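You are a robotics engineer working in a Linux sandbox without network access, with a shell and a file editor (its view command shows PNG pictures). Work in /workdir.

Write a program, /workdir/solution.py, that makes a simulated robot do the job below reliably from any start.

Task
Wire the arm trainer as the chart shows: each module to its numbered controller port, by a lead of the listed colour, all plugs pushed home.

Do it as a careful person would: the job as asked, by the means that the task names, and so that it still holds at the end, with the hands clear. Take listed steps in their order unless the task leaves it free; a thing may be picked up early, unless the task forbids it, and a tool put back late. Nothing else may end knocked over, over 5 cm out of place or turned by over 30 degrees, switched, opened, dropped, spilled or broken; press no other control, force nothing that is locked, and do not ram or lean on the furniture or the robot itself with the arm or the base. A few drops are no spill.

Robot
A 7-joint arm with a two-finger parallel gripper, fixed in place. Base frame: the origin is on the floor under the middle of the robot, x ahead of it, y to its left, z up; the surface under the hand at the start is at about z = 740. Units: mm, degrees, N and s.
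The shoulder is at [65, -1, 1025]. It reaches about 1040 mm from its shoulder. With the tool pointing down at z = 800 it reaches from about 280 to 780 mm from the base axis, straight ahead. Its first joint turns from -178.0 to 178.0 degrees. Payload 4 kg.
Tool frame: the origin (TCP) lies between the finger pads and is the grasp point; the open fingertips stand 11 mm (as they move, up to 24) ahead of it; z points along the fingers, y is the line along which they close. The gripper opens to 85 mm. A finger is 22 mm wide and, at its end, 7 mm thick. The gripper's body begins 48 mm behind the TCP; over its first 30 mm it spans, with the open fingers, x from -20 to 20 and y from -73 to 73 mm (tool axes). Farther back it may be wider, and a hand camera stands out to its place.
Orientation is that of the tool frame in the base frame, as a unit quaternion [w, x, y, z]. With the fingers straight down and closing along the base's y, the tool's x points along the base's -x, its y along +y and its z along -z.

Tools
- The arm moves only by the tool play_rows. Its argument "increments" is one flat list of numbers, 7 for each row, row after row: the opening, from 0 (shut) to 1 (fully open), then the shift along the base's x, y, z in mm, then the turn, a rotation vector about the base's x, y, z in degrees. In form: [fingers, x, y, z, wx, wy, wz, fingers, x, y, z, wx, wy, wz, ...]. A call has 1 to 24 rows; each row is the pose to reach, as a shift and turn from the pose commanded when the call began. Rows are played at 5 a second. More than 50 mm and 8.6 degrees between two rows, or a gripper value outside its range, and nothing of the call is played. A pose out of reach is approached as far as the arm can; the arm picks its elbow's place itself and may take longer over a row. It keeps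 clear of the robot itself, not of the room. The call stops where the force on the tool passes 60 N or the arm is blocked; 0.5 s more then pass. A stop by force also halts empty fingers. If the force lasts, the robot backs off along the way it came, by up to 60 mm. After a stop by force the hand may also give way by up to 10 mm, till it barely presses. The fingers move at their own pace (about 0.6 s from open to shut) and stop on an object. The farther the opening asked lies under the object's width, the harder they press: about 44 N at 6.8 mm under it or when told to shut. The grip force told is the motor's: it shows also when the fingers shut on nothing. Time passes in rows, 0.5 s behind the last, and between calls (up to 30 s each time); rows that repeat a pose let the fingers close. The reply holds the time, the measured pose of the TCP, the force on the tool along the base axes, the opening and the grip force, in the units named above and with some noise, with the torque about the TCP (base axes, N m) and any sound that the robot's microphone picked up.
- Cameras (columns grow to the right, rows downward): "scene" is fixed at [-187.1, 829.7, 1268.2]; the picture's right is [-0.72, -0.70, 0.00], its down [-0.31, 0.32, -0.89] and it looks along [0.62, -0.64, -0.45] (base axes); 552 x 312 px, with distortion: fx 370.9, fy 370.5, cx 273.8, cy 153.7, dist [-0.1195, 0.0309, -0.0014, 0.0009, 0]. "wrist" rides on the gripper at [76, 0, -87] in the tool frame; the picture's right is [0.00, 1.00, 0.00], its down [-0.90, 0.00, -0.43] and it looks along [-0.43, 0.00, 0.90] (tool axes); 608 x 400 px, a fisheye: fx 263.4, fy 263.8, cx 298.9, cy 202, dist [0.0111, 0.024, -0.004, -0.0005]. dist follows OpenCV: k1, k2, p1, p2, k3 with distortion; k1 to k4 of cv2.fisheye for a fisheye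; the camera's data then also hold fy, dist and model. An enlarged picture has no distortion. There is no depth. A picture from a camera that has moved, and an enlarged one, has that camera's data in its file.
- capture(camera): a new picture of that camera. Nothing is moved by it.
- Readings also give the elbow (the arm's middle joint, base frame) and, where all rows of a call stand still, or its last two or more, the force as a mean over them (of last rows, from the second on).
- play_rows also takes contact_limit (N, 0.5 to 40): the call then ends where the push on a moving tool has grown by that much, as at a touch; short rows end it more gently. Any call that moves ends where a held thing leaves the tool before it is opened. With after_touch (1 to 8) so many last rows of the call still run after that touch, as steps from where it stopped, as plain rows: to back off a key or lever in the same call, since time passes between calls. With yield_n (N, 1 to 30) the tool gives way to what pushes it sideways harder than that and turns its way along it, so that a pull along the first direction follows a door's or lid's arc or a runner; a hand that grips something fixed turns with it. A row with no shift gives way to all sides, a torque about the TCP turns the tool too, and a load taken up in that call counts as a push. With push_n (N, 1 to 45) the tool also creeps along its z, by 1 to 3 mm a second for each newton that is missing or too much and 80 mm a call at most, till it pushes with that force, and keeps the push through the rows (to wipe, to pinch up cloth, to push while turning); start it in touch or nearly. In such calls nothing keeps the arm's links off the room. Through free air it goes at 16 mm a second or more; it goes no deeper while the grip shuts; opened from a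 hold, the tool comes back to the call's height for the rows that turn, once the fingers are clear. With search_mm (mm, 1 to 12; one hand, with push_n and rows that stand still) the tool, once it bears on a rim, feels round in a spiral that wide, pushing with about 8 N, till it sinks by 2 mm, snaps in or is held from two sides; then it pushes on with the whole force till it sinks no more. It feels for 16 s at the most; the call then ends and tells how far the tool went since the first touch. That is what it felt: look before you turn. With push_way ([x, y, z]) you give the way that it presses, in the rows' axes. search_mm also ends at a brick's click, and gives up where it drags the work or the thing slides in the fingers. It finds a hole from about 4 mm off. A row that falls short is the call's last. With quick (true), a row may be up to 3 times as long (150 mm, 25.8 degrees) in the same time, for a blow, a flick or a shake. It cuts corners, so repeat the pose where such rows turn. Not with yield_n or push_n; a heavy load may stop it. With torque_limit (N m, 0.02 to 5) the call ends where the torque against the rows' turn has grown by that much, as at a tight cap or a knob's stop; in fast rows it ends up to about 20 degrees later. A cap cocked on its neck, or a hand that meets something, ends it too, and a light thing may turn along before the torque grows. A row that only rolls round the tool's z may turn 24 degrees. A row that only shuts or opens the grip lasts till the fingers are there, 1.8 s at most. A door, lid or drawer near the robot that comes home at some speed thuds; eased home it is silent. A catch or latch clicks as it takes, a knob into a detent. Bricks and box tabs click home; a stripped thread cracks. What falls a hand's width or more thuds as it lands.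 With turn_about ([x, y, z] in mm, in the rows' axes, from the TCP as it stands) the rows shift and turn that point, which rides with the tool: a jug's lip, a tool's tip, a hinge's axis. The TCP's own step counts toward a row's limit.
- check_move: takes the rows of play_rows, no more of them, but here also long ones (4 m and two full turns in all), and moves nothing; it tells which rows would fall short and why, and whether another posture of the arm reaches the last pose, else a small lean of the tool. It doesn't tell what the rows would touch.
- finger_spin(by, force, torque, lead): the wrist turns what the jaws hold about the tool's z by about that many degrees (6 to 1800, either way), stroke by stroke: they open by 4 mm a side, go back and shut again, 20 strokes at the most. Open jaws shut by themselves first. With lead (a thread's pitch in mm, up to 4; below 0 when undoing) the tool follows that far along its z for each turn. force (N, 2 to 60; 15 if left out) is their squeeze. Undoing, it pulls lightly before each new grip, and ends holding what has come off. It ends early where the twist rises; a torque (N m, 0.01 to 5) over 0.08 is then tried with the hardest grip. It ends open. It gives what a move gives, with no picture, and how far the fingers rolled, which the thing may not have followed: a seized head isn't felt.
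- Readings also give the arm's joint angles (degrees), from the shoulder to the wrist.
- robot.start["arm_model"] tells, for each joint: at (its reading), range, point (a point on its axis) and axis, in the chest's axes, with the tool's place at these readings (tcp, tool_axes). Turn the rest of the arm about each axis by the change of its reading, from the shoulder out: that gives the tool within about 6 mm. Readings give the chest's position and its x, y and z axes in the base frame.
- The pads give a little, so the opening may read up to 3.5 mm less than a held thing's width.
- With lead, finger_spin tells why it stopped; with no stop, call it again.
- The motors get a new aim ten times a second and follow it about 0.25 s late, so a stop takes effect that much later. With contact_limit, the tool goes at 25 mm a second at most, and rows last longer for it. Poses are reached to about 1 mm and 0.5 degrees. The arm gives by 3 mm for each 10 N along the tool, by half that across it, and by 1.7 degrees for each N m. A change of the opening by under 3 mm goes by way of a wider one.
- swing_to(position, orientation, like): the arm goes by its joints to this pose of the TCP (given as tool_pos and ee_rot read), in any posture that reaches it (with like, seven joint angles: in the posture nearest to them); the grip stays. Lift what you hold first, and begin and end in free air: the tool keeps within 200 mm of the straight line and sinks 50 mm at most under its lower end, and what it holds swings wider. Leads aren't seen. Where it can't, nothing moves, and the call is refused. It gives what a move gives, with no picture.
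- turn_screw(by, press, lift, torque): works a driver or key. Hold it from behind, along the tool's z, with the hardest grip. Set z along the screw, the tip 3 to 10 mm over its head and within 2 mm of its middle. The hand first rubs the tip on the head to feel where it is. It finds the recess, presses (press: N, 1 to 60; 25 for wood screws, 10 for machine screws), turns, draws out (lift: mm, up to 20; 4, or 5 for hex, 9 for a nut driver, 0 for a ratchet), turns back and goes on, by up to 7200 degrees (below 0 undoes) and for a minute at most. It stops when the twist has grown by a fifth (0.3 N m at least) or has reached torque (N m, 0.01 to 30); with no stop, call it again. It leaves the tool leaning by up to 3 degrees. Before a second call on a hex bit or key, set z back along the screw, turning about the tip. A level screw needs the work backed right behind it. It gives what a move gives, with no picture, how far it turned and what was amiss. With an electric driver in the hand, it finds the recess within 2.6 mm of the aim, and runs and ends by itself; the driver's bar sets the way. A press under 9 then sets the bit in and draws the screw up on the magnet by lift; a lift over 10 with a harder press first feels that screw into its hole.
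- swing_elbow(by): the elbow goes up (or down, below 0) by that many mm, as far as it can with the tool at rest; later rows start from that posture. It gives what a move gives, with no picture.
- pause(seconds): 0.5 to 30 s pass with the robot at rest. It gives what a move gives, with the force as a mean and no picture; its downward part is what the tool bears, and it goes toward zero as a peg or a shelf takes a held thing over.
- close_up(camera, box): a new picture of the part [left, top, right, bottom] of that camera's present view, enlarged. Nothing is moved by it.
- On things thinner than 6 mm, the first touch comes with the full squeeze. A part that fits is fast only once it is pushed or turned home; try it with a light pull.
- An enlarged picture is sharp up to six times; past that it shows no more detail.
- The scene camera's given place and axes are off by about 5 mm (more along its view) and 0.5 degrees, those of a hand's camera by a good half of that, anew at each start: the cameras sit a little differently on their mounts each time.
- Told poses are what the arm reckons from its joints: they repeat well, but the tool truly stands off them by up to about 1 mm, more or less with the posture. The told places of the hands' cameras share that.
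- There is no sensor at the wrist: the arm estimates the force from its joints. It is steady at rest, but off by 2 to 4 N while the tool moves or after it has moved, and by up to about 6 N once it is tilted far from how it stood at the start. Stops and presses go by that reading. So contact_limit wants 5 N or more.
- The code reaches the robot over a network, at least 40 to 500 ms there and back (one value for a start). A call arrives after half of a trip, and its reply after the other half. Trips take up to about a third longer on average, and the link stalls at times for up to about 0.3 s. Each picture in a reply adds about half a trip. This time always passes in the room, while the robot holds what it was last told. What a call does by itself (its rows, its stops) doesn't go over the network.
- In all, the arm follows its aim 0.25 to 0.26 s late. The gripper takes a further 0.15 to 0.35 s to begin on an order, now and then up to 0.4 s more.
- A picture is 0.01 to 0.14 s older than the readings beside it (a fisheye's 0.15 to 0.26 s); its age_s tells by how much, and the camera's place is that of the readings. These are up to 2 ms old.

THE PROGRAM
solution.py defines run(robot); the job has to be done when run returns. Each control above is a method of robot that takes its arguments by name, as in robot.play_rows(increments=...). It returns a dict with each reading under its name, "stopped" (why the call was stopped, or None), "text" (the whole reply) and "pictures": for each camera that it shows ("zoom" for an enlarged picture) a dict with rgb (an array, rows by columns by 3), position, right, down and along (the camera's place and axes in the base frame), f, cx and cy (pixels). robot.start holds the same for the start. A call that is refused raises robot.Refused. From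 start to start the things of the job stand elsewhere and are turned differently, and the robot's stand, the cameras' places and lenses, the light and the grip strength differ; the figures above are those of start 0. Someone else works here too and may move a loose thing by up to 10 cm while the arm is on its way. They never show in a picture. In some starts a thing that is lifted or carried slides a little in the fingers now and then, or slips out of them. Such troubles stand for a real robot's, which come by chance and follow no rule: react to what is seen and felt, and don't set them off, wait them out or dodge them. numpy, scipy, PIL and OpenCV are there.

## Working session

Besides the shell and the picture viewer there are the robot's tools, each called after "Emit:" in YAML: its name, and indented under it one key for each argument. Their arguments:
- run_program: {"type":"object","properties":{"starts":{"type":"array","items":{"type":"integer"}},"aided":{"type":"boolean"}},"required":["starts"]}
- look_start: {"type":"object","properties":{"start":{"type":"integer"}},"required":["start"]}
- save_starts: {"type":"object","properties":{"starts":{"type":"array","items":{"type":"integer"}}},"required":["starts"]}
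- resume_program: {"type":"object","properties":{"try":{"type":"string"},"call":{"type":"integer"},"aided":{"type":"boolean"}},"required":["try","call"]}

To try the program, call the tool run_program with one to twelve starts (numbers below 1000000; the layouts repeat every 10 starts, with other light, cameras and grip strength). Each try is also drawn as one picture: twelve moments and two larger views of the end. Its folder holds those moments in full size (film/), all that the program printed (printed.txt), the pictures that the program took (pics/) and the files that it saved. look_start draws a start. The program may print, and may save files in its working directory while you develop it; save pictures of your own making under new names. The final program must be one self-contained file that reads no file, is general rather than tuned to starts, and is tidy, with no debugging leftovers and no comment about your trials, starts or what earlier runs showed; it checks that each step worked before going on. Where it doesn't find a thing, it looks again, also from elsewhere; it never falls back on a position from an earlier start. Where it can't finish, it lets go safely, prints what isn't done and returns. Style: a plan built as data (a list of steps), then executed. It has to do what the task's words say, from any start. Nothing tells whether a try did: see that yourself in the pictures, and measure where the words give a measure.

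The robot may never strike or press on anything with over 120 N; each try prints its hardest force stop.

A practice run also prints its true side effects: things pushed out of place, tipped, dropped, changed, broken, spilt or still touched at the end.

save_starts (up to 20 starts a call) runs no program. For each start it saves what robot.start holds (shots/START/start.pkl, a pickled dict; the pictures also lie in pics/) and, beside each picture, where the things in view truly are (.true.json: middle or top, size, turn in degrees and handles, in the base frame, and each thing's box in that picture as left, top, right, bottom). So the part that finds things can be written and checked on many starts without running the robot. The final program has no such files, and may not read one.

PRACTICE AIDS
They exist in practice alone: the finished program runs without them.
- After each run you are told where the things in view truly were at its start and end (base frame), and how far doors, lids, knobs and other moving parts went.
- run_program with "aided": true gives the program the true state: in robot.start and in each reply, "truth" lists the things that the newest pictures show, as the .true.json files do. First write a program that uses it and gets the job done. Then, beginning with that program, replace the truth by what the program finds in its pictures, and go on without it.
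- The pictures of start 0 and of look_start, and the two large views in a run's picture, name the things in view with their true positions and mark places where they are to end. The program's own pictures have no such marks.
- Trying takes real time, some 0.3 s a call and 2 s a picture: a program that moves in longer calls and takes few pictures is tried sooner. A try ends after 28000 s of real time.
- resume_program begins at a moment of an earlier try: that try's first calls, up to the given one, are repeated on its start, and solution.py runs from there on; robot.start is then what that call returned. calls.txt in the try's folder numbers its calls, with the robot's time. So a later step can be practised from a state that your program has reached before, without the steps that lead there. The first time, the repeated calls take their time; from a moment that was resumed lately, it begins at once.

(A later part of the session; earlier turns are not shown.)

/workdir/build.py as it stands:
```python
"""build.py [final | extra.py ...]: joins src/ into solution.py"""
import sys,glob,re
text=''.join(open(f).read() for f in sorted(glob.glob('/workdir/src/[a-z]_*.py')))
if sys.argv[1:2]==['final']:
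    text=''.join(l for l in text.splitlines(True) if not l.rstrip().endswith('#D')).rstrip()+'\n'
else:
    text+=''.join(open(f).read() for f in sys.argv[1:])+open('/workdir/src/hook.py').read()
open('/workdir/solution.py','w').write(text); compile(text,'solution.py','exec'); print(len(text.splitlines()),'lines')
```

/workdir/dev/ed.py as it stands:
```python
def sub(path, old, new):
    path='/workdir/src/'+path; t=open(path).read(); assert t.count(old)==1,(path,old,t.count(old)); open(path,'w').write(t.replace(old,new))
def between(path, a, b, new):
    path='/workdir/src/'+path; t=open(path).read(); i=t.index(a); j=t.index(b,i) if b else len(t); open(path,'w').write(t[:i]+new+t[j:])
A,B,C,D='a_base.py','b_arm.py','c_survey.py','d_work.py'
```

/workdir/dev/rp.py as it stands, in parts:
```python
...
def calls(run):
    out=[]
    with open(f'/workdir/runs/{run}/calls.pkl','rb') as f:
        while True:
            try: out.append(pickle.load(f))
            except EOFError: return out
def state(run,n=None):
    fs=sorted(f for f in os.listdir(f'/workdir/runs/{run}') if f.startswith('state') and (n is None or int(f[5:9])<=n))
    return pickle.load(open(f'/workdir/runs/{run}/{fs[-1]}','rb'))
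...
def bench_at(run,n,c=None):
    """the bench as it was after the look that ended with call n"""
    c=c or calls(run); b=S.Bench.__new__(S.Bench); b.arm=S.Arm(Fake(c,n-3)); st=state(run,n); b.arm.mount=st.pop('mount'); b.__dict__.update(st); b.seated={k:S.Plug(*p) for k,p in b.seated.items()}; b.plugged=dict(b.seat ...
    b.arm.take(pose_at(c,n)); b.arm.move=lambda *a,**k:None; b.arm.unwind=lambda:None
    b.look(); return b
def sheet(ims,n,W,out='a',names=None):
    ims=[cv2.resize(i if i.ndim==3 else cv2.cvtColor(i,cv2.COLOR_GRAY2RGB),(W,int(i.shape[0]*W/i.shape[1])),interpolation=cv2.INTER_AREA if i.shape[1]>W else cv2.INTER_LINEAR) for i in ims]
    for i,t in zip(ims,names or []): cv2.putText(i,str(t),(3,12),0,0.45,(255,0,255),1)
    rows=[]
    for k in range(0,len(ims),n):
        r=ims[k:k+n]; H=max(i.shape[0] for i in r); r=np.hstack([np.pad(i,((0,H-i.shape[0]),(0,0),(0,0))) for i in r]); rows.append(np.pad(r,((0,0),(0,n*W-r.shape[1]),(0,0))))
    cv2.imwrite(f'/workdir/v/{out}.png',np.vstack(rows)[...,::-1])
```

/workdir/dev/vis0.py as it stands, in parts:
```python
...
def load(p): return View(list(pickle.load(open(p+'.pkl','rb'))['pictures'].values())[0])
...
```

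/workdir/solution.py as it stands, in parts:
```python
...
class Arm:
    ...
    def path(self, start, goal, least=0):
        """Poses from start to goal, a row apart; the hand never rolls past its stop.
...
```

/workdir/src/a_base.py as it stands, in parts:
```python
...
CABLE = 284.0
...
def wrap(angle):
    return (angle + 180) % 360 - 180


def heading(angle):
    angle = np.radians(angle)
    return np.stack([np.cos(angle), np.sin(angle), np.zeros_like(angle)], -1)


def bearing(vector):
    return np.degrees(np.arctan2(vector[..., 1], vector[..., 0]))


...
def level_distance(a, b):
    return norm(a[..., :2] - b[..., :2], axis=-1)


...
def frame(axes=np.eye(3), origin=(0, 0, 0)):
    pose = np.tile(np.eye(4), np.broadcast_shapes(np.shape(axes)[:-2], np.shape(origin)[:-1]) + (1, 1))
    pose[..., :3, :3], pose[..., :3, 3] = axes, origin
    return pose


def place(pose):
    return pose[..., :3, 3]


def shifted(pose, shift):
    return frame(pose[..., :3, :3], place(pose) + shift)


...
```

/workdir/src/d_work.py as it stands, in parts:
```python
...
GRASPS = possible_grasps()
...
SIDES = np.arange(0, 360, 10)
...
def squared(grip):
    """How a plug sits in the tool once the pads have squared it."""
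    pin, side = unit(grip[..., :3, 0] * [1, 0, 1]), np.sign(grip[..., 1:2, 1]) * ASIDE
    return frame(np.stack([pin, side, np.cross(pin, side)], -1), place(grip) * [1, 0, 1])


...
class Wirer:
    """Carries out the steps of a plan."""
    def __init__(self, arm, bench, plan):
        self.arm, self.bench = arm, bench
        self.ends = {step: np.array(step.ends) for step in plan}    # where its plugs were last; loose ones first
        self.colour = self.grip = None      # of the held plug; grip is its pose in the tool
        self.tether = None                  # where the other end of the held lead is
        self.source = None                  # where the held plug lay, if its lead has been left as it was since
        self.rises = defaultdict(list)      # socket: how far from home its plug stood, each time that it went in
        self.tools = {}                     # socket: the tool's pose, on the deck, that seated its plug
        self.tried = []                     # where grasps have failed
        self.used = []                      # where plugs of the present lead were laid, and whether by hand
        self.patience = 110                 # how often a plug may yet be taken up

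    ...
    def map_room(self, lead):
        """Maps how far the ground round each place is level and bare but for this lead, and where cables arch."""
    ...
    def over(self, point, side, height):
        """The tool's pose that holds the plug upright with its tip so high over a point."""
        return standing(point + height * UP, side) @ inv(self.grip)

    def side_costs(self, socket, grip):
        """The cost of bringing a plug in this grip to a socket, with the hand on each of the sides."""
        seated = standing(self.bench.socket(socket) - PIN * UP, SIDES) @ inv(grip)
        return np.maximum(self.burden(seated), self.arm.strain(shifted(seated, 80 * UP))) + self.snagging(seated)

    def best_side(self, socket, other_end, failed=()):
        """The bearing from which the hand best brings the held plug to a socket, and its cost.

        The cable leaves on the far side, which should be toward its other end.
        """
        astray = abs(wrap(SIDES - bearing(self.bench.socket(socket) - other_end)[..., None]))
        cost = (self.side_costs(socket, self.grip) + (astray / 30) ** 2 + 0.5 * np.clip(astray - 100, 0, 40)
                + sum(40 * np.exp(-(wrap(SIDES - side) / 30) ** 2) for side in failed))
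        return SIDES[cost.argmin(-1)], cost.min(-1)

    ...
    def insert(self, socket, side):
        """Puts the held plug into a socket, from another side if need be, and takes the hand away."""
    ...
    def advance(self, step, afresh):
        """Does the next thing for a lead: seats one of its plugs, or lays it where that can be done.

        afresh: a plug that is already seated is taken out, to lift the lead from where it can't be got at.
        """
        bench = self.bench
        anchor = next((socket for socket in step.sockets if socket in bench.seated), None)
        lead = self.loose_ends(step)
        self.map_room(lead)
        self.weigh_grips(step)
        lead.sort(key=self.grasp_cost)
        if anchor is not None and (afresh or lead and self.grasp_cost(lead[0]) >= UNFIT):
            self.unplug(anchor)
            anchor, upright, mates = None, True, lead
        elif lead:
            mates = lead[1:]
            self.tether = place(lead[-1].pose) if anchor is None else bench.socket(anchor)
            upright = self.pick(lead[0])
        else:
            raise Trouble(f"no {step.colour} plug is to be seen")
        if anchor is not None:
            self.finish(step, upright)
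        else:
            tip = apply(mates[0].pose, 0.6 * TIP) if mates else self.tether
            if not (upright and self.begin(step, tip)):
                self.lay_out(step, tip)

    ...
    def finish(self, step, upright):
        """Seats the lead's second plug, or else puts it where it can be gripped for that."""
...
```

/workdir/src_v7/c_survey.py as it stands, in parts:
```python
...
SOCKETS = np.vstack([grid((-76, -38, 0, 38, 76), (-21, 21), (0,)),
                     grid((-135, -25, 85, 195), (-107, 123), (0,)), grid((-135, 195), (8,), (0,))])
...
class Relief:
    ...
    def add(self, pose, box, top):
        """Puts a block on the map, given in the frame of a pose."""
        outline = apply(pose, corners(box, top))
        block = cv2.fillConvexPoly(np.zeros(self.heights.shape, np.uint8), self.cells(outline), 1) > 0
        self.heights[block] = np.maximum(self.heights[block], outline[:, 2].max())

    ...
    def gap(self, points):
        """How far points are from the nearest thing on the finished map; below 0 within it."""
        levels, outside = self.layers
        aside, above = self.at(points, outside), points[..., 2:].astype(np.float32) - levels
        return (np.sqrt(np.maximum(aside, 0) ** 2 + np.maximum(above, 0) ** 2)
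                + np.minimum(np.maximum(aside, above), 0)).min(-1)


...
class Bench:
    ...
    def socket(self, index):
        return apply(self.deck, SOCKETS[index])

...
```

View /workdir/v/a.png

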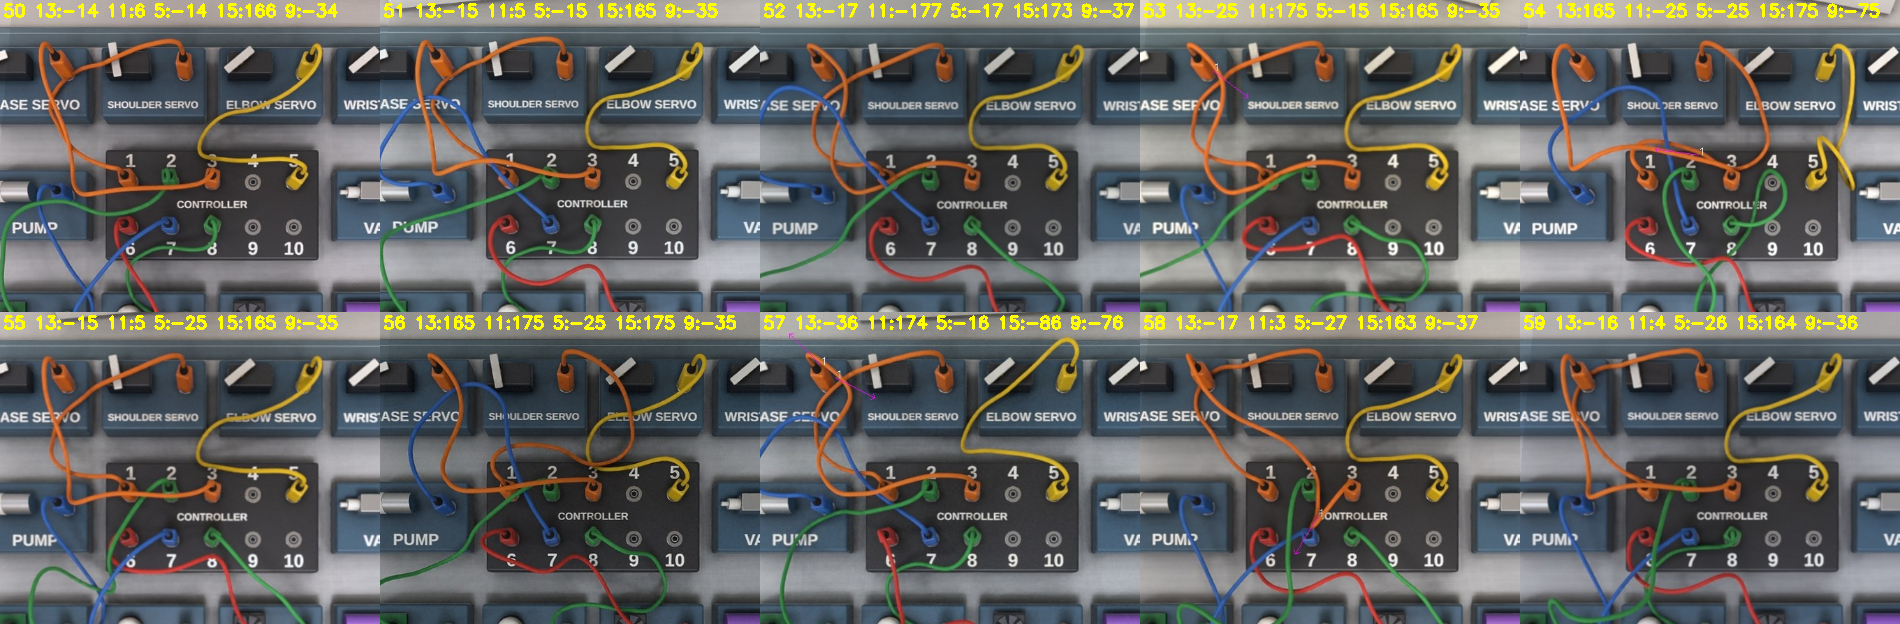

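```bash
cd /workdir/dev; diff <(sed -n '/def insert/,/def draw_out/p' ../runs/020_start50/solution.py) <(sed -n '/def insert/,/def draw_out/p' ../src/d_work.py) | grep '^<' | grep -v dbg | cut -c1-150; sed -n '/def arch_to/,/def depth/p' ../runs/020_start50/solution.py | tail -8; cat > p5.py <<'E'
import sys; sys.path.insert(0,'/workdir/dev')
from rp import *
import re
ims=[];names=[]
for run in ['024_start6%d'%k for k in (0,1,2,3,4,5,6,7)]+['020_start5%d'%k for k in (0,1,2,4)]:
    L=open(f'/workdir/runs/{run}/log.txt').read()
    n=int(re.search(r'\[(\d+)\] insert 9 ',L)[1]); c=calls(run)
    k=[i for i in range(n,n+16) if c[i][0]=='close_up'][:2]
    for i in k:
        im=c[i][2]['pictures']['zoom']['rgb']; ims.append(cv2.resize(im,(300,300))); names.append(f'{run[-2:]} {i}')
sheet(ims,6,300,names=names)
E
python p5.py
```

```text
<         """Pushes the held plug home into a socket, from another side if need be, and lets it go."""
<         arm, bench = self.arm, self.bench
<         hole, failed = bench.socket(socket), []
<         self.travel(self.over(hole, side, 14), 30)
<             self.arch_to(self.over(hole, side, 14))
<             self.travel(self.over(hole, side, 14), 30)
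<         bench.seated[socket] = Plug(self.colour, inv(bench.deck) @ standing(hole - PIN * UP, side))
<         self.tools[socket] = inv(bench.deck) @ arm.pose
<         arm.fingers(AJAR)
<         self.grip = None
<         arm.feel(-45 * arm.pose[:3, 2], step=5, limit=5)
<         """Aims the pin at the hole, and round it if it misses, and pushes; tells whether the plug went home."""
<         blocked = 0         # times in a row that something was in the way
<             view = self.photo_of_held()
<                 view = self.photo_of_held()
<             elif blocked > 1:
<                 break
<             if not offsets or blocked > 3 or self.burden(self.over(hole, side, -PIN)) >= UNFIT:
<             arm.move(self.over(aim, side, 11), self.over(aim, side, 3.5))
<             if entered and self.push_home(socket):
<             if not blocked:
<                 offsets.pop(0)
<             arm.move(self.over(hole, side, 14))
<     def push_home(self, socket):
<         """Pushes the entered plug in as far as it goes; tells whether it snapped in and is at its full depth."""
<         hole = self.bench.socket(socket)
<             if self.depth(hole) < PIN - 6:
<         self.snaps[socket] += snapped           # a depth that repeats is put down to the reckoning
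<         return snapped and self.depth(hole) > PIN - 0.5 - 0.5 * self.snaps[socket]
        poses = self.arm.path(self.arm.pose, goal)
        boots = apply(poses @ self.grip, BOOT) - self.tether - PLUG_HEIGHT * UP
        span = norm(boots[:, :2], axis=1)
        leash = np.clip(max(span[0], span[-1] + 15), 170, 205)
        rise = np.sqrt(np.maximum(leash ** 2 - span ** 2, 55 ** 2)) - boots[:, 2]
        self.arm.move(*shifted(poses, np.maximum(rise, 30 - self.clearance(poses))[:, None] * UP))

    def depth(self, hole):
```

View /workdir/v/a.png

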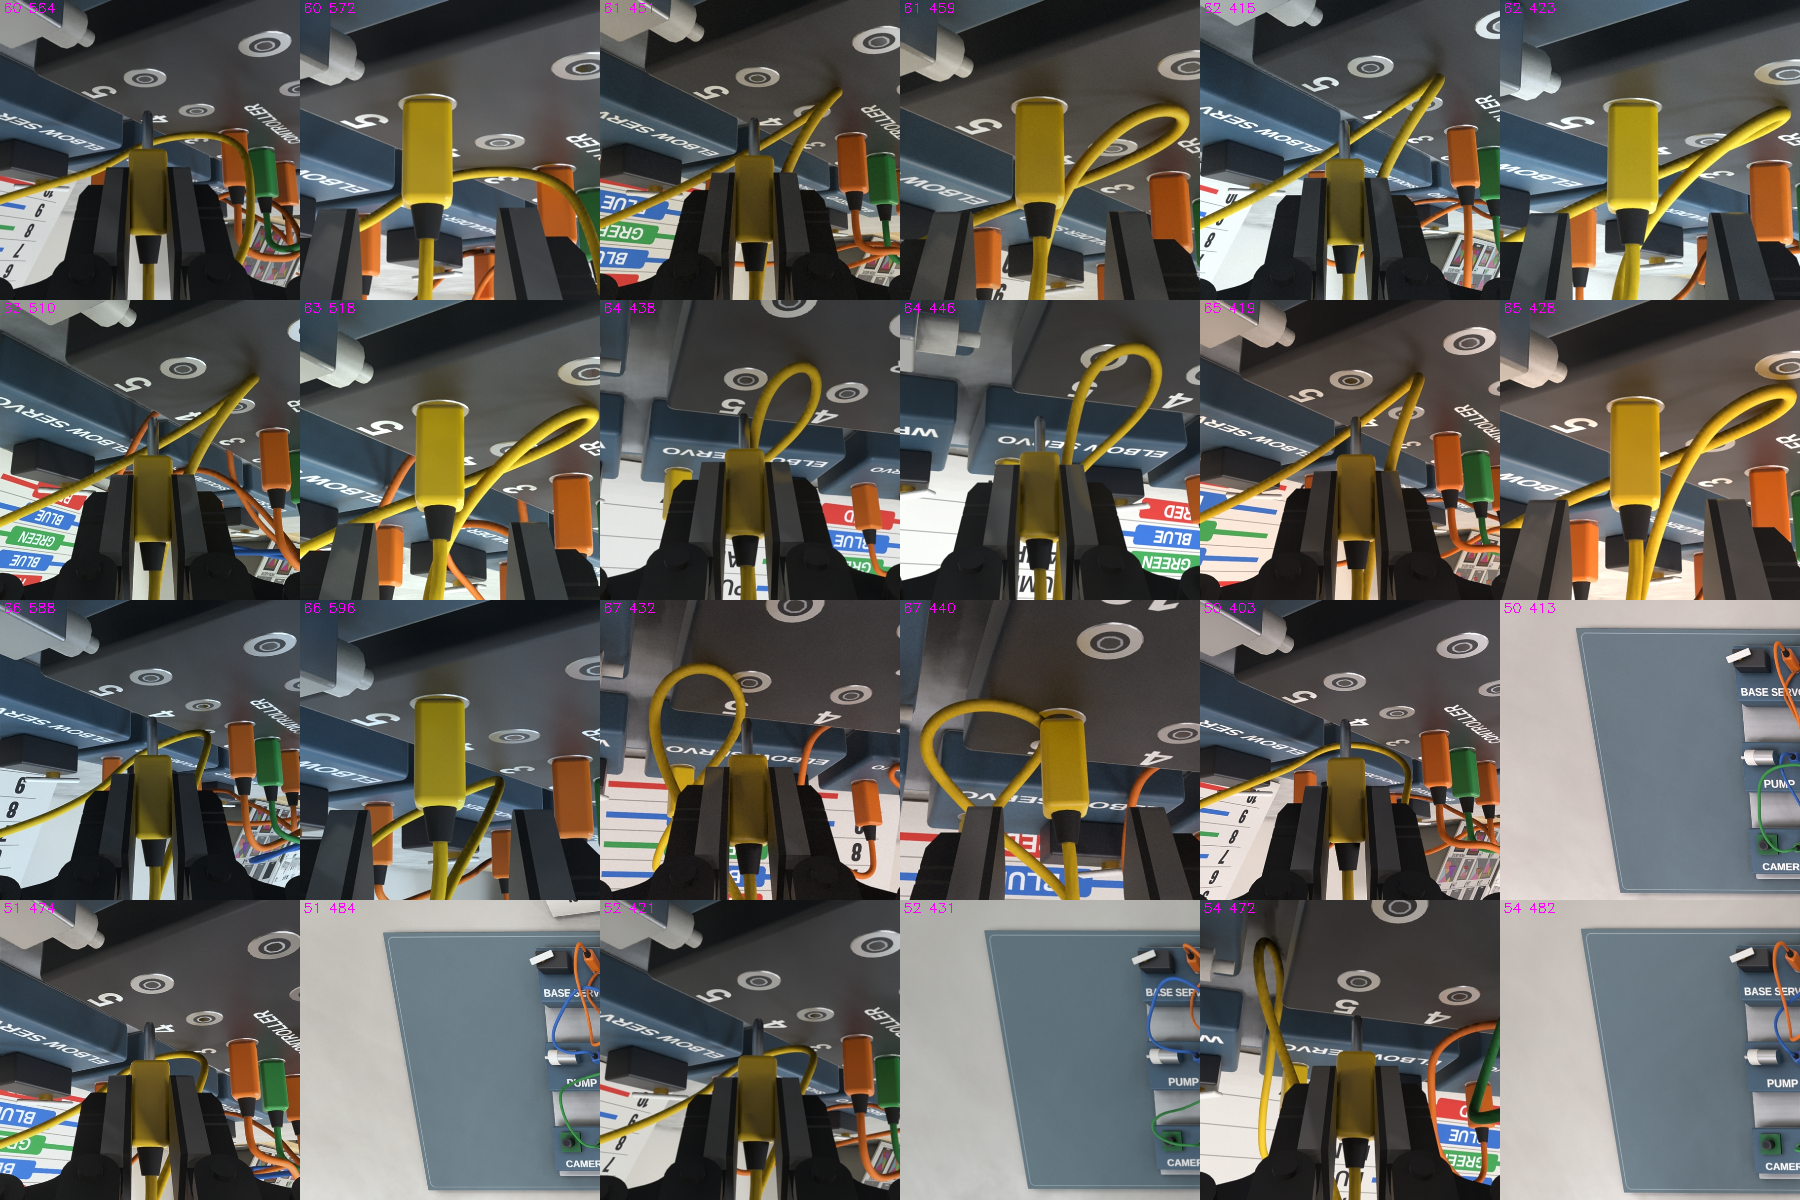

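```bash
cd /workdir/dev; cat > hi.py <<'E'
import sys; sys.path.insert(0,'/workdir/dev')
from rp import *
import re
ims=[];names=[]
for run in ['024_start6%d'%k for k in range(10)]:
    L=open(f'/workdir/runs/{run}/log.txt').read(); c=None
    H=[(int(m[1]),int(m[2]),float(m[3]),float(m[4]),float(m[5])) for m in re.finditer(r'\[(\d+)\] height (\d+) (\S+) (\S+) felt (\S+)',L)]
    med=np.median([h[2] for h in H if h[3]>0.75]); print(run,'median',med)
    for i,(n,s,h,a,f) in enumerate(H):
        last=all(x[1]!=s for x in H[i+1:])
        if last and (h-med>0.75 or a<=0.75):
            c=c or calls(run)
            ims.append(cv2.resize(c[n][2]['pictures']['zoom']['rgb'],(270,270))); names.append(f'{run[-2:]}:{n} s{s} {h-med:.1f} a{a} f{f}')
sheet(ims,7,270,names=names)
E
python hi.py
```

```text
024_start60 median 0.17
024_start61 median -0.25
024_start62 median -0.71
024_start63 median 0.8
024_start64 median -0.32
024_start65 median -0.525
024_start66 median -0.35
024_start67 median -0.255
024_start68 median -0.385
024_start69 median -0.13
```

View /workdir/v/a.png

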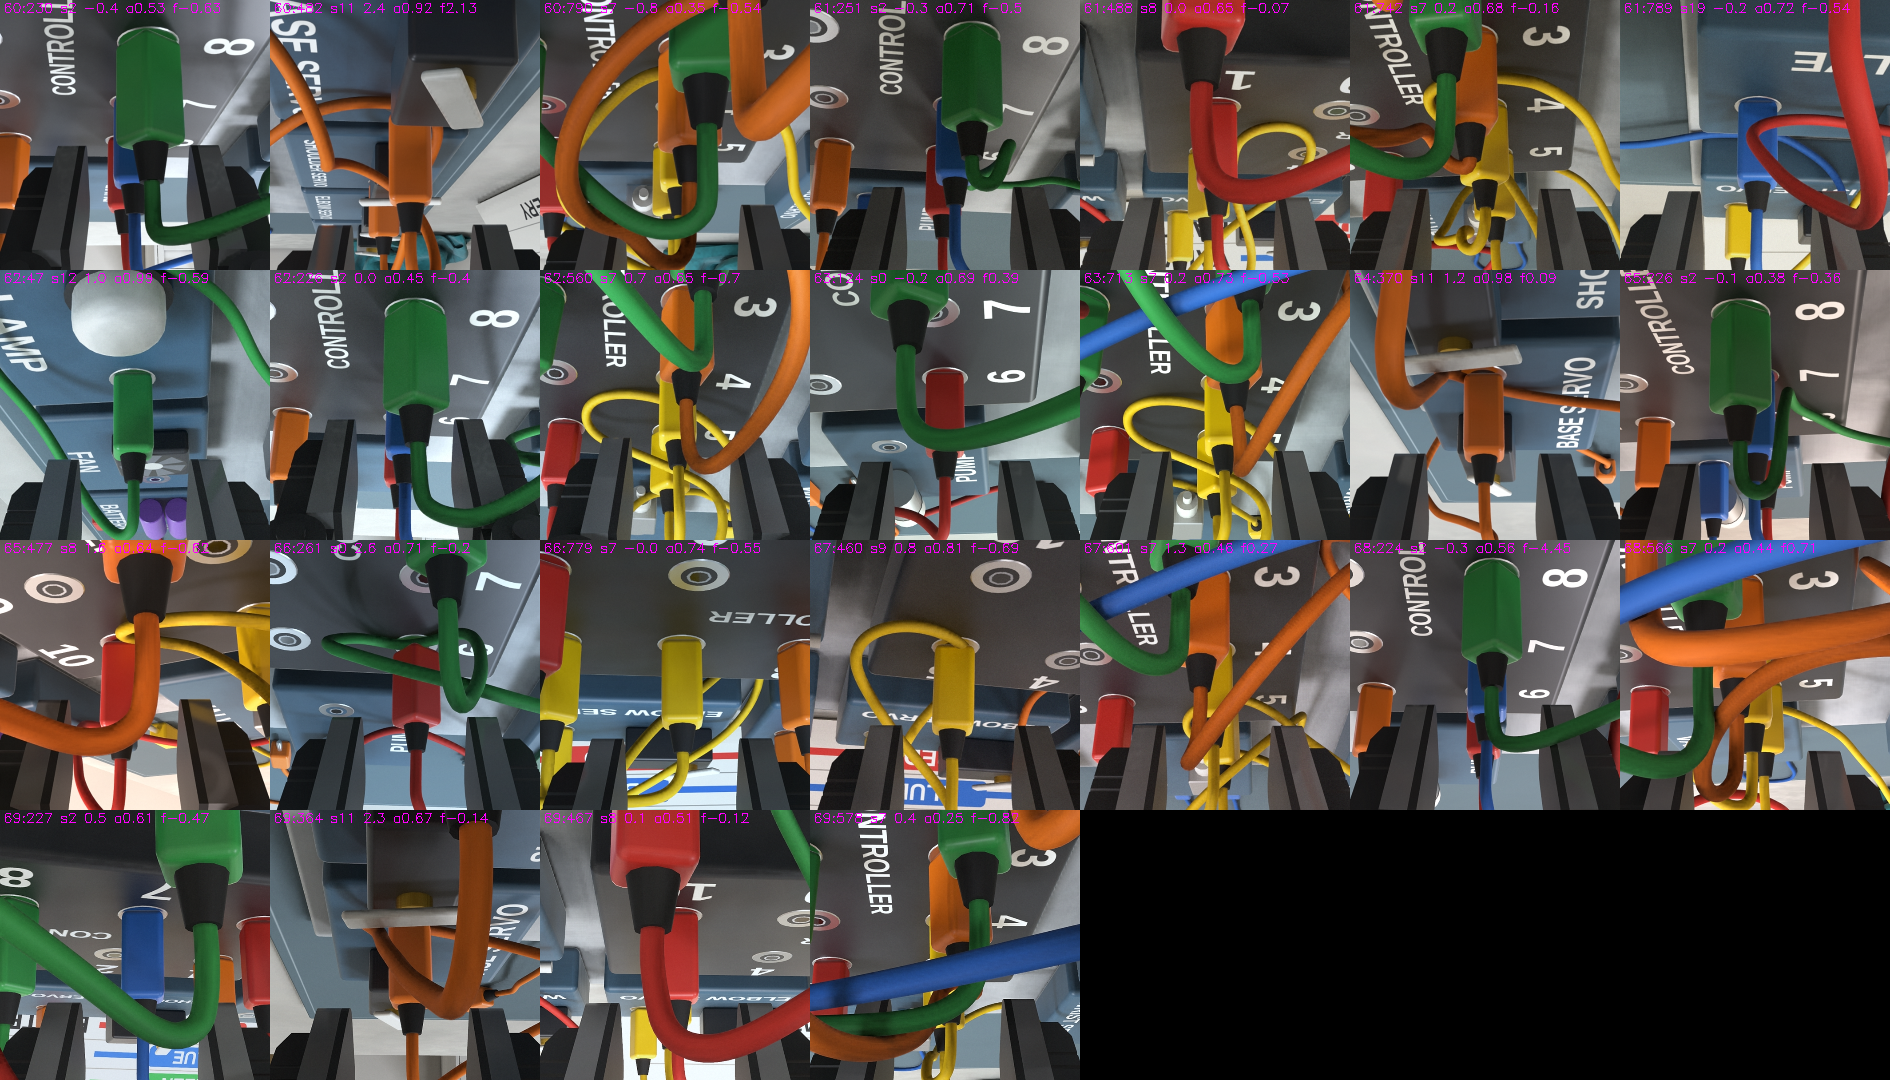

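```bash
cd /workdir/dev; cat > e41.py <<'E'
from ed import *
sub(D,'''        self.tether = None                  # where the other end of the held lead is
''','''        self.tether = None                  # where the other end of the held lead is
        self.anchor = None                  # and its socket, if it is seated
''')
sub(D,'''    def best_side(self, socket, other_end, failed=()):''','''    def slack_costs(self, socket):
        """The cost of each side for letting the slack of a finished lead hang over sockets that are still empty."""
        bench = self.bench
        if self.anchor is None:
            return 0
        start, end = bench.socket(socket), bench.socket(self.anchor)
        slack, t = 0.9 * (CABLE - norm(end - start)), np.linspace(0.25, 0.75, 9)[:, None, None]
        far_side = -(bench.deck @ bench.seated[self.anchor].pose)[:3, 2]
        loops = ((1 - t) ** 2 * ((1 + 2 * t) * start - 3 * t * slack * heading(SIDES))
                 + t ** 2 * ((3 - 2 * t) * end + 3 * (1 - t) * slack * far_side))
        empty = bench.socket([k for k in range(len(SOCKETS)) if k != socket and k not in bench.seated])
        gaps = level_distance(loops[..., None, :], empty).min((0, 2), initial=np.inf)
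        return 24 * np.exp(-(gaps / 28) ** 2)

    def best_side(self, socket, other_end, failed=()):''')
sub(D,'''        cost = (self.side_costs(socket, self.grip) + (astray / 30) ** 2 + 0.5 * np.clip(astray - 100, 0, 40)
''','''        cost = (self.side_costs(socket, self.grip) + self.slack_costs(socket)
                + (astray / 30) ** 2 + 0.5 * np.clip(astray - 100, 0, 40)
''')
sub(D,'''            anchor, upright, mates = None, True, lead
''','''            anchor, upright, mates = None, True, lead
''')
sub(D,'''        if anchor is not None:
            self.finish(step, upright)''','''        self.anchor = anchor
        if anchor is not None:
            self.finish(step, upright)''')
E
python e41.py; cd ..; python build.py; cat > dev/sides2.py <<'E'
import sys; sys.path.insert(0,'/workdir/dev')
from rp import *
import re,glob
pairs=[(1,13),(3,10),(5,11),(7,17),(9,15),(0,14),(2,18),(4,12),(6,19),(8,16)]
mate={**dict(pairs),**{b:a for a,b in pairs}}
out={}
for d in sorted(glob.glob('/workdir/runs/024*')):
    run=os.path.basename(d); L=open(d+'/log.txt').read(); c=calls(run); done=set()
    for m in re.finditer(r'\[(\d+)\] insert (\d+) .* side (\S+)',L):
        n,sock=int(m[1]),int(m[2]); st=state(run,n)
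        if mate[sock] not in st['seated'] or sock in done: continue
        done.add(sock)
        k=max(int(f[5:9]) for f in os.listdir(d) if f.startswith('state') and int(f[5:9])<=n)
        b=bench_at(run,k,c)
        if mate[sock] not in b.seated: continue
        w=S.Wirer(b.arm,b,[]); w.map_room([]); 
        h=[x for x in re.finditer(r'\[(\d+)\] held tip \[(.*)\] angle (\S+)',L) if int(x[1])<=n][-1]
        tip=np.array(eval(h[2])); a=np.radians(float(h[3])); g=S.squared(inv(S.GRASPS.tool[7])); 
        pin=np.array([np.sin(a),0,np.cos(a)]); side=g[:3,1]; w.grip=S.frame(np.stack([pin,side,np.cross(pin,side)],-1),tip*[1,0,1]-27*pin)
        out.setdefault(sock,[]).append((run[-2:],b,w,float(m[3]),round(float(S.wrap(S.bearing((b.deck@b.seated[mate[sock]].pose)[:3,2])-S.bearing(b.deck[:3,0]))))))
        rel=S.wrap(S.SIDES-S.bearing(b.deck[:3,0])); hole=b.socket(sock)
        astray=abs(S.wrap(S.SIDES-S.bearing(hole-b.socket(mate[sock]))))
        base=w.side_costs(sock,w.grip)+(astray/30)**2+0.5*np.clip(astray-100,0,40)
        w.anchor=mate[sock]; lc=w.slack_costs(sock)
        tools=w.over(hole,S.SIDES,-S.PIN); eye=S.place(S.shifted(tools,-45*tools[:,:3,2])@b.arm.camera_in_tool)
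        line=hole+8*S.UP+(eye-hole-8*S.UP)[:,None]*np.linspace(0.15,0.8,20)[:,None]
        hid=b.solid.gap(line).min(1)
        out[sock][-1]=(run[-2:],float(m[3]),out[sock][-1][-1],rel,base,lc,hid)
pickle.dump(out,open('/tmp/rp/sides.pkl','wb'))
E
time python dev/sides2.py; cat > dev/sides3.py <<'E'
import pickle,numpy as np
out=pickle.load(open('/tmp/rp/sides.pkl','rb'))
for sock,rows in out.items():
    print('socket',sock)
    for run,used,ms,rel,base,lc,hid in rows:
        loc=[i for i in range(36) if base[i]<60 and (base+lc)[i]<=min((base+lc)[i-1],(base+lc)[(i+1)%36]) or i==base.argmin()]
        print(f'  {run} mate {ms:4d} used {used:5.0f} ->{rel[(base+lc).argmin()]:5.0f} |',' '.join(f'{rel[i]:.0f}:{base[i]:.0f}+{lc[i]:.0f}{"H" if hid[i]<2 else ""}' for i in loc))
E
python dev/sides3.py
```

```text
1862 lines
socket 4
  60 mate  176 used   146 ->   -4 | 146:6+23 -54:32+20 -4:12+16
  61 mate   -5 used   145 ->  145 | 145:6+1 -5:7+10
  62 mate  173 used   143 ->    3 | 143:5+20 3:12+11
  63 mate -175 used   145 ->  155 | 145:6+23 155:7+20 -45:29+23 -5:12+19
  64 mate  175 used   145 ->   -5 | 145:6+22 -45:30+22 -5:11+16
  65 mate  175 used   145 ->   -5 | 145:6+22 -45:31+22 -5:9+16
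  66 mate   -5 used   145 ->  145 | 145:9+1 -55:41+21 -15:13+11
  67 mate  174 used   144 ->  144 | 144:6+22 -6:11+16
  68 mate -177 used   133 ->   13 | 133:4+24 163:9+19 13:15+7
  69 mate -156 used   144 ->  154 | 144:6+7 154:7+5 -46:31+22 -6:7+23
socket 14
  60 mate    6 used    -4 ->   -4 | 96:38+0 -154:43+13 -74:47+19 -4:1+1H
  61 mate   15 used    -5 ->   -5 | -155:45+9H -75:47+15 -5:2+1H
  62 mate    3 used   -17 ->  -17 | -157:43+14 -77:48+20 -17:3+3
  63 mate   -5 used   -15 ->  -15 | -155:46+18H -75:47+23 -15:5+3H
  64 mate    5 used   -15 ->  -15 | -165:50+11H -75:47+19 -15:4+2
  65 mate   15 used    -5 ->   -5 | 95:37+0 -155:55+9H -75:47+15 -5:3+1H
  66 mate    5 used   -15 ->  -15 | -165:52+11H -75:47+20 -15:5+2H
  67 mate    4 used   -16 ->  -16 | -156:46+14 -86:49+19 -16:4+2H
  68 mate    3 used    -7 ->   -7 | 83:29+0 -177:49+9H -77:48+20 -7:1+1H
  69 mate   14 used    -6 ->   -6 | -76:48+16 -6:4+1H
socket 13
  60 mate   16 used   -14 ->  -14 | 176:26+9H -14:9+17H
  61 mate  -15 used   -15 ->  165 | 165:30+1H -15:9+24H
  62 mate  -17 used   -27 ->  173 | 173:19+1H -27:11+20
  63 mate  -15 used   165 ->  165 | 165:36+1H
  64 mate  -15 used   -25 ->  165 | 165:18+1H -35:17+19 -25:15+22
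  65 mate  -15 used   -15 ->  165 | 165:22+1H -35:21+19 -15:10+24H
  66 mate  -15 used   -35 ->  165 | 165:23+1H -35:19+19
  67 mate  -16 used   164 ->  164 | 164:39+1H
  68 mate  -17 used   163 ->  163 | 163:28+1H -27:21+21 -17:21+23H
  69 mate  -16 used   -16 ->  164 | 164:17+1 -36:13+19 -16:8+23
socket 2
  60 mate    6 used     6 ->   -4 | -74:35+0 -4:8+0H 16:8+0
  61 mate    5 used     5 ->    5 | -75:6+0 -35:57+0 -15:6+0 5:5+0H 25:15+0
  62 mate    3 used     3 ->  -77 | -147:43+23 -77:4+0 -17:7+0 3:5+0H
  63 mate  -65 used   -75 ->    5 | 115:43+1 -155:45+20 -75:4+19 -65:6+16 5:7+0H
  64 mate    5 used   -75 ->  -75 | -75:4+0 5:6+0H
  65 mate    5 used    -5 ->   -5 | -75:7+0 -5:6+0H
  66 mate    5 used   -75 ->  -75 | -75:4+0 -5:6+0H
  67 mate  -66 used   -76 ->    4 | -156:49+20 -76:4+19 4:7+0H
  68 mate  -57 used     3 ->    3 | 103:32+0 -147:44+13 -77:4+16 3:5+0H 33:12+0
  69 mate    4 used   -76 ->  -76 | -76:7+0 -16:7+0 4:8+0H
socket 3
  60 mate  -34 used     6 ->    6 | 176:41+11H 6:2+0
  61 mate  -15 used     5 ->    5 | 165:28+4 -25:7+0 5:3+0
  62 mate  -27 used    -7 ->   -7 | 153:18+2 -7:4+0
  63 mate  -15 used    -5 ->   -5 | -25:12+0 -5:10+0
  64 mate  -25 used    -5 ->   -5 | -155:51+10 -25:9+0 -5:4+0
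  65 mate  -15 used     5 ->    5 | 155:22+2 -155:56+10 5:3+0
  66 mate  -25 used    -5 ->   -5 | -155:55+11 -55:56+0 -25:7+0 -5:4+0
  67 mate  -26 used   -16 ->  -26 | 154:44+3 174:36+9H -156:57+11 -26:8+0 -6:9+0
  68 mate  -27 used     3 ->    3 | 153:22+2 -27:8+0 3:3+0
  69 mate  174 used    14 ->   14 | -156:57+23 -46:59+0 -26:7+0 14:2+0
socket 5
  60 mate -174 used   -24 ->  -24 | -74:59+0 -24:0+0
  61 mate  -15 used   -15 ->  -15 | -85:34+0H -15:1+0
  62 mate  173 used   -17 ->  -17 | -87:56+0H -57:55+0 -17:0+0
  63 mate  175 used   -26 ->  -26 | -26:3+0
  64 mate   -5 used   -25 ->  -25 | -25:3+0
  65 mate    5 used   -25 ->  -25 | -85:27+0H -25:0+0
  66 mate  175 used   -25 ->  -25 | -75:54+0 -25:0+0
  67 mate  174 used   -26 ->  -26 | -26:2+0
  68 mate   13 used   -27 ->  -27 | -27:2+0
  69 mate    4 used   -26 ->  -26 | -156:32+1 -26:2+0
socket 9
  60 mate  166 used   -34 ->  -34 | -164:59+6 -144:50+11 -84:57+2 -34:8+1
  61 mate  165 used   -35 ->  -35 | 165:11+17 -165:60+5 -145:50+9 -85:56+2 -35:8+1
  62 mate  173 used   -37 ->  -37 | 163:44+15 -147:55+15 -87:53+3 -37:7+0
  63 mate  174 used   -36 ->  -36 | 164:57+14 -146:17+17 -86:54+2 -36:9+1
  64 mate  165 used   -75 ->  -65 | 165:11+17 -165:53+5 -65:4+0 -35:5+1
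  65 mate  175 used   -35 ->  -35 | 165:25+14 -145:54+18 -85:54+2 -35:8+1
  66 mate  165 used   -35 ->  -35 | 165:25+18 -145:50+9 -85:53+2 -35:10+1
  67 mate  174 used   -76 ->  -66 | -166:54+12 -76:4+1 -66:4+1 -36:5+1
  68 mate  173 used   -37 ->  -37 | 153:31+20 -147:54+16 -87:52+3 -37:8+1
  69 mate  164 used   -36 ->  -36 | 164:32+18 -146:49+8 -66:11+0 -36:7+1
socket 8
  60 mate  -67 used   -87 ->  -97 | -167:52+4 -97:33+1
  64 mate  -35 used   145 ->  155 | 155:18+0 -155:44+0 -105:27+0 -15:51+23
  66 mate  -35 used   155 ->  155 | 155:18+0 -165:43+0 -105:29+0 -25:57+20
socket 16
  60 mate  -87 used   -37 ->  -57 | -157:40+14H -57:1+2 -37:0+3
  61 mate  -85 used   -35 ->  -45 | -165:59+12H -65:46+2 -45:0+3 -35:0+4
  62 mate  -87 used   -47 ->  -47 | -157:43+14H -47:0+2
  63 mate -156 used   -46 ->  -46 | -46:0+1
  65 mate  155 used   -35 ->  -45 | -45:0+0
  67 mate  -86 used   -46 ->  -46 | -66:46+1 -46:0+3
  68 mate  -87 used   -37 ->  -37 | -57:45+2 -37:0+3
  69 mate  -86 used   -36 ->  -36 | -156:38+14 -56:45+2 -36:0+3
socket 17
  60 mate -177 used   -57 ->  -57 | -57:9+0
  62 mate -177 used   -67 ->  -67 | -67:11+0
  63 mate -176 used   -66 ->  -66 | -66:11+0
  67 mate  174 used   -76 ->  -66 | -66:17+0
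socket 6
  60 mate  -87 used   -77 ->  -77 | 153:52+0 -177:49+0H -157:48+0 -77:9+0 -17:53+0
  61 mate  -85 used   -75 ->  -75 | -175:53+0H -75:10+0
  62 mate  -77 used   -87 ->  -87 | 163:56+0 -177:53+0H -87:8+0
  63 mate  -86 used   -86 ->  -86 | -176:51+0H -86:8+0
  64 mate  -85 used   -85 ->  -85 | -175:38+0H -85:8+0
  65 mate  -85 used   -85 ->  -85 | 105:52+0 -85:14+0
  66 mate  -85 used   -85 ->  -85 | -175:39+0H -85:8+0
  67 mate  -86 used   -86 ->  -86 | 164:39+0 -166:38+0 -86:8+0
  68 mate  -87 used   -77 ->  -77 | 163:55+0 -77:10+0
  69 mate  -86 used   -76 ->  -76 | -176:42+0H -76:10+0
socket 7
  61 mate  175 used   175 ->  175 | 175:55+0H
  64 mate  175 used   -25 ->  -95 | 155:58+1 -175:53+0H -95:47+0
  65 mate  175 used   -25 ->  -95 | 155:59+1 175:51+0H -145:57+0 -95:50+0
  66 mate  175 used  -175 -> -175 | -175:52+0H -85:54+0
  68 mate  173 used   173 ->  173 | 173:49+0H
  69 mate  174 used  -176 -> -176 | 154:59+1 -176:50+0H -156:57+0 -86:57+0
real	4m45.452s
user	4m47.100s
sys	0m5.062s
```

```bash
cd /workdir/dev; cat > sides4.py <<'E'
import sys; sys.path.insert(0,'/workdir/dev')
from rp import *
out=pickle.load(open('/tmp/rp/sides.pkl','rb'))
pairs=[(4,12),(0,14),(1,13),(2,18),(3,10),(5,11),(9,15),(8,16),(7,17),(6,19)]
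mate={**dict(pairs),**{b:a for a,b in pairs}}
W,R,K,T=[float(x) for x in sys.argv[1:5]]
for sock,rows in out.items():
    i=[k for k,p in enumerate(pairs) if sock in p][0]; empty=S.SOCKETS[[s for p in pairs[i+1:] for s in p]].reshape(-1,3)
    res=[]
    for run,used,ms,rel,base,lc,hid in rows:
        start,end=S.SOCKETS[sock],S.SOCKETS[mate[sock]]; slack=K*(284-norm(end-start)); t=np.linspace(T,1-T,9)[:,None,None]
        loops=(1-t)**2*((1+2*t)*start-3*t*slack*S.heading(rel))+t**2*((3-2*t)*end-3*(1-t)*slack*S.heading(float(ms)))
        lc=W*np.exp(-(S.level_distance(loops[...,None,:],empty).min(0)/R)**2).sum(-1)
        j=(base+lc).argmin(); far=abs(S.wrap(rel-rel[j]))>45
        res.append(f'{used:.0f}>{rel[j]:.0f}({(base+lc)[far].min()-(base+lc)[j]:.0f})')
    print(sock,' '.join(res))
E
python sides4.py 24 28 0.9 0.25; echo; python sides4.py 30 28 0.75 0.25;echo; python sides4.py 30 32 0.8 0.2
```

```text
4 146>146(10) 145>145(20) 143>143(5) 145>155(16) 145>145(12) 145>145(9) 145>145(30) 144>144(13) 133>13(2) 144>144(35)
14 -4>-4(35) -5>-5(54) -17>-7(55) -15>-15(63) -15>-15(57) -5>-5(33) -15>-15(57) -16>-16(58) -7>-7(27) -6>-6(64)
13 -14>-14(3) -15>175(2) -27>173(11) 165>165(62) -25>165(16) -15>165(10) -35>165(13) 164>164(62) 163>163(12) -16>164(13)
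2 6>-4(28) 5>5(1) 3>-77(0) -75>5(15) -75>-75(2) -5>-5(1) -75>-75(2) -76>4(16) 3>3(15) -76>-76(0)
3 6>6(51) 5>5(30) -7>-7(16) -5>-5(94) -5>-5(57) 5>5(22) -5>-5(52) -16>-26(37) 3>3(22) 14>14(57)
5 -24>-24(59) -15>-15(33) -17>-17(55) -26>-26(138) -25>-25(84) -25>-25(27) -25>-25(54) -26>-26(122) -27>-27(62) -26>-26(32)
9 -34>-34(49) -35>-35(21) -37>-37(48) -36>-36(25) -75>-65(25) -35>-35(36) -35>-35(33) -76>-66(60) -37>-37(45) -36>-36(43)
8 -87>-97(21) 145>155(10) 155>155(11)
16 -37>-57(52) -35>-45(57) -47>-47(54) -46>-46(70) -35>-45(52) -46>-46(58) -37>-37(50) -36>-36(49)
17 -57>-57(51) -67>-67(180) -66>-66(102) -76>-66(130)
6 -77>-77(39) -75>-75(43) -87>-87(45) -86>-86(43) -85>-85(30) -85>-85(38) -85>-85(32) -86>-86(30) -77>-77(45) -76>-76(33)
7 175>175(6) -25>-95(6) -25>-95(2) -175>-175(2) 173>173(11) -176>-176(6)

4 146>146(8) 145>135(24) 143>133(1) 145>145(18) 145>125(11) 145>125(9) 145>145(43) 144>134(11) 133>13(2) 144>144(35)
14 -4>6(21) -5>-5(55) -17>-7(56) -15>-15(63) -15>-15(58) -5>-5(33) -15>-15(58) -16>-16(59) -7>-7(26) -6>-6(64)
13 -14>176(3) -15>175(4) -27>173(20) 165>165(71) -25>165(23) -15>165(11) -35>165(23) 164>164(72) 163>163(18) -16>164(16)
2 6>-4(28) 5>5(2) 3>3(0) -75>5(5) -75>-75(1) -5>-5(2) -75>-75(1) -76>4(6) 3>3(5) -76>-16(1)
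3 6>6(49) 5>5(30) -7>-7(17) -5>-5(94) -5>-5(56) 5>5(22) -5>-5(52) -16>-26(36) 3>3(22) 14>14(57)
5 -24>-24(59) -15>-15(33) -17>-17(55) -26>-26(139) -25>-25(84) -25>-25(27) -25>-25(54) -26>-26(123) -27>-27(62) -26>-26(32)
9 -34>-34(44) -35>-35(11) -37>-37(45) -36>-36(17) -75>-65(16) -35>-35(25) -35>-35(23) -76>-76(13) -37>-37(32) -36>-36(33)
8 -87>-97(19) 145>155(10) 155>155(11)
16 -37>-57(46) -35>-45(54) -47>-47(48) -46>-46(63) -35>-45(51) -46>-46(54) -37>-37(48) -36>-36(43)
17 -57>-57(51) -67>-67(180) -66>-66(102) -76>-66(129)
6 -77>-77(39) -75>-75(43) -87>-87(45) -86>-86(43) -85>-85(30) -85>-85(38) -85>-85(32) -86>-86(30) -77>-77(45) -76>-76(33)
7 175>175(7) -25>-95(6) -25>-95(2) -175>-175(2) 173>173(12) -176>-176(6)

4 146>146(14) 145>135(39) 143>133(11) 145>135(21) 145>125(18) 145>125(17) 145>145(60) 144>134(19) 133>133(5) 144>144(39)
14 -4>6(26) -5>-5(60) -17>-7(61) -15>-15(67) -15>-15(62) -5>-5(31) -15>-15(61) -16>-16(63) -7>-7(23) -6>-6(70)
13 -14>176(1) -15>175(7) -27>173(21) 165>165(71) -25>165(23) -15>165(15) -35>175(23) 164>164(71) 163>163(20) -16>174(18)
2 6>-4(33) 5>5(7) 3>3(6) -75>5(15) -75>5(4) -5>-5(7) -75>-5(3) -76>4(18) 3>3(16) -76>-16(6)
3 6>6(60) 5>5(40) -7>-7(24) -5>-5(94) -5>-5(65) 5>5(29) -5>-5(52) -16>-26(47) 3>3(30) 14>14(58)
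5 -24>-24(59) -15>-15(33) -17>-17(56) -26>-26(146) -25>-25(84) -25>-25(27) -25>-25(54) -26>-26(133) -27>-27(62) -26>-26(38)
9 -34>-34(43) -35>-35(15) -37>-37(44) -36>-36(19) -75>-65(24) -35>-35(31) -35>-35(27) -76>-66(61) -37>-37(38) -36>-66(17)
8 -87>-97(19) 145>155(12) 155>155(13)
16 -37>-57(48) -35>-45(56) -47>-47(51) -46>-46(69) -35>-35(49) -46>-46(57) -37>-37(50) -36>-36(45)
17 -57>-57(52) -67>-67(180) -66>-66(102) -76>-66(130)
6 -77>-77(39) -75>-75(43) -87>-87(45) -86>-86(43) -85>-85(30) -85>-85(38) -85>-85(32) -86>-86(30) -77>-77(45) -76>-76(33)
7 175>175(6) -25>-95(7) -25>-95(2) -175>-175(1) 173>173(11) -176>-176(6)
```

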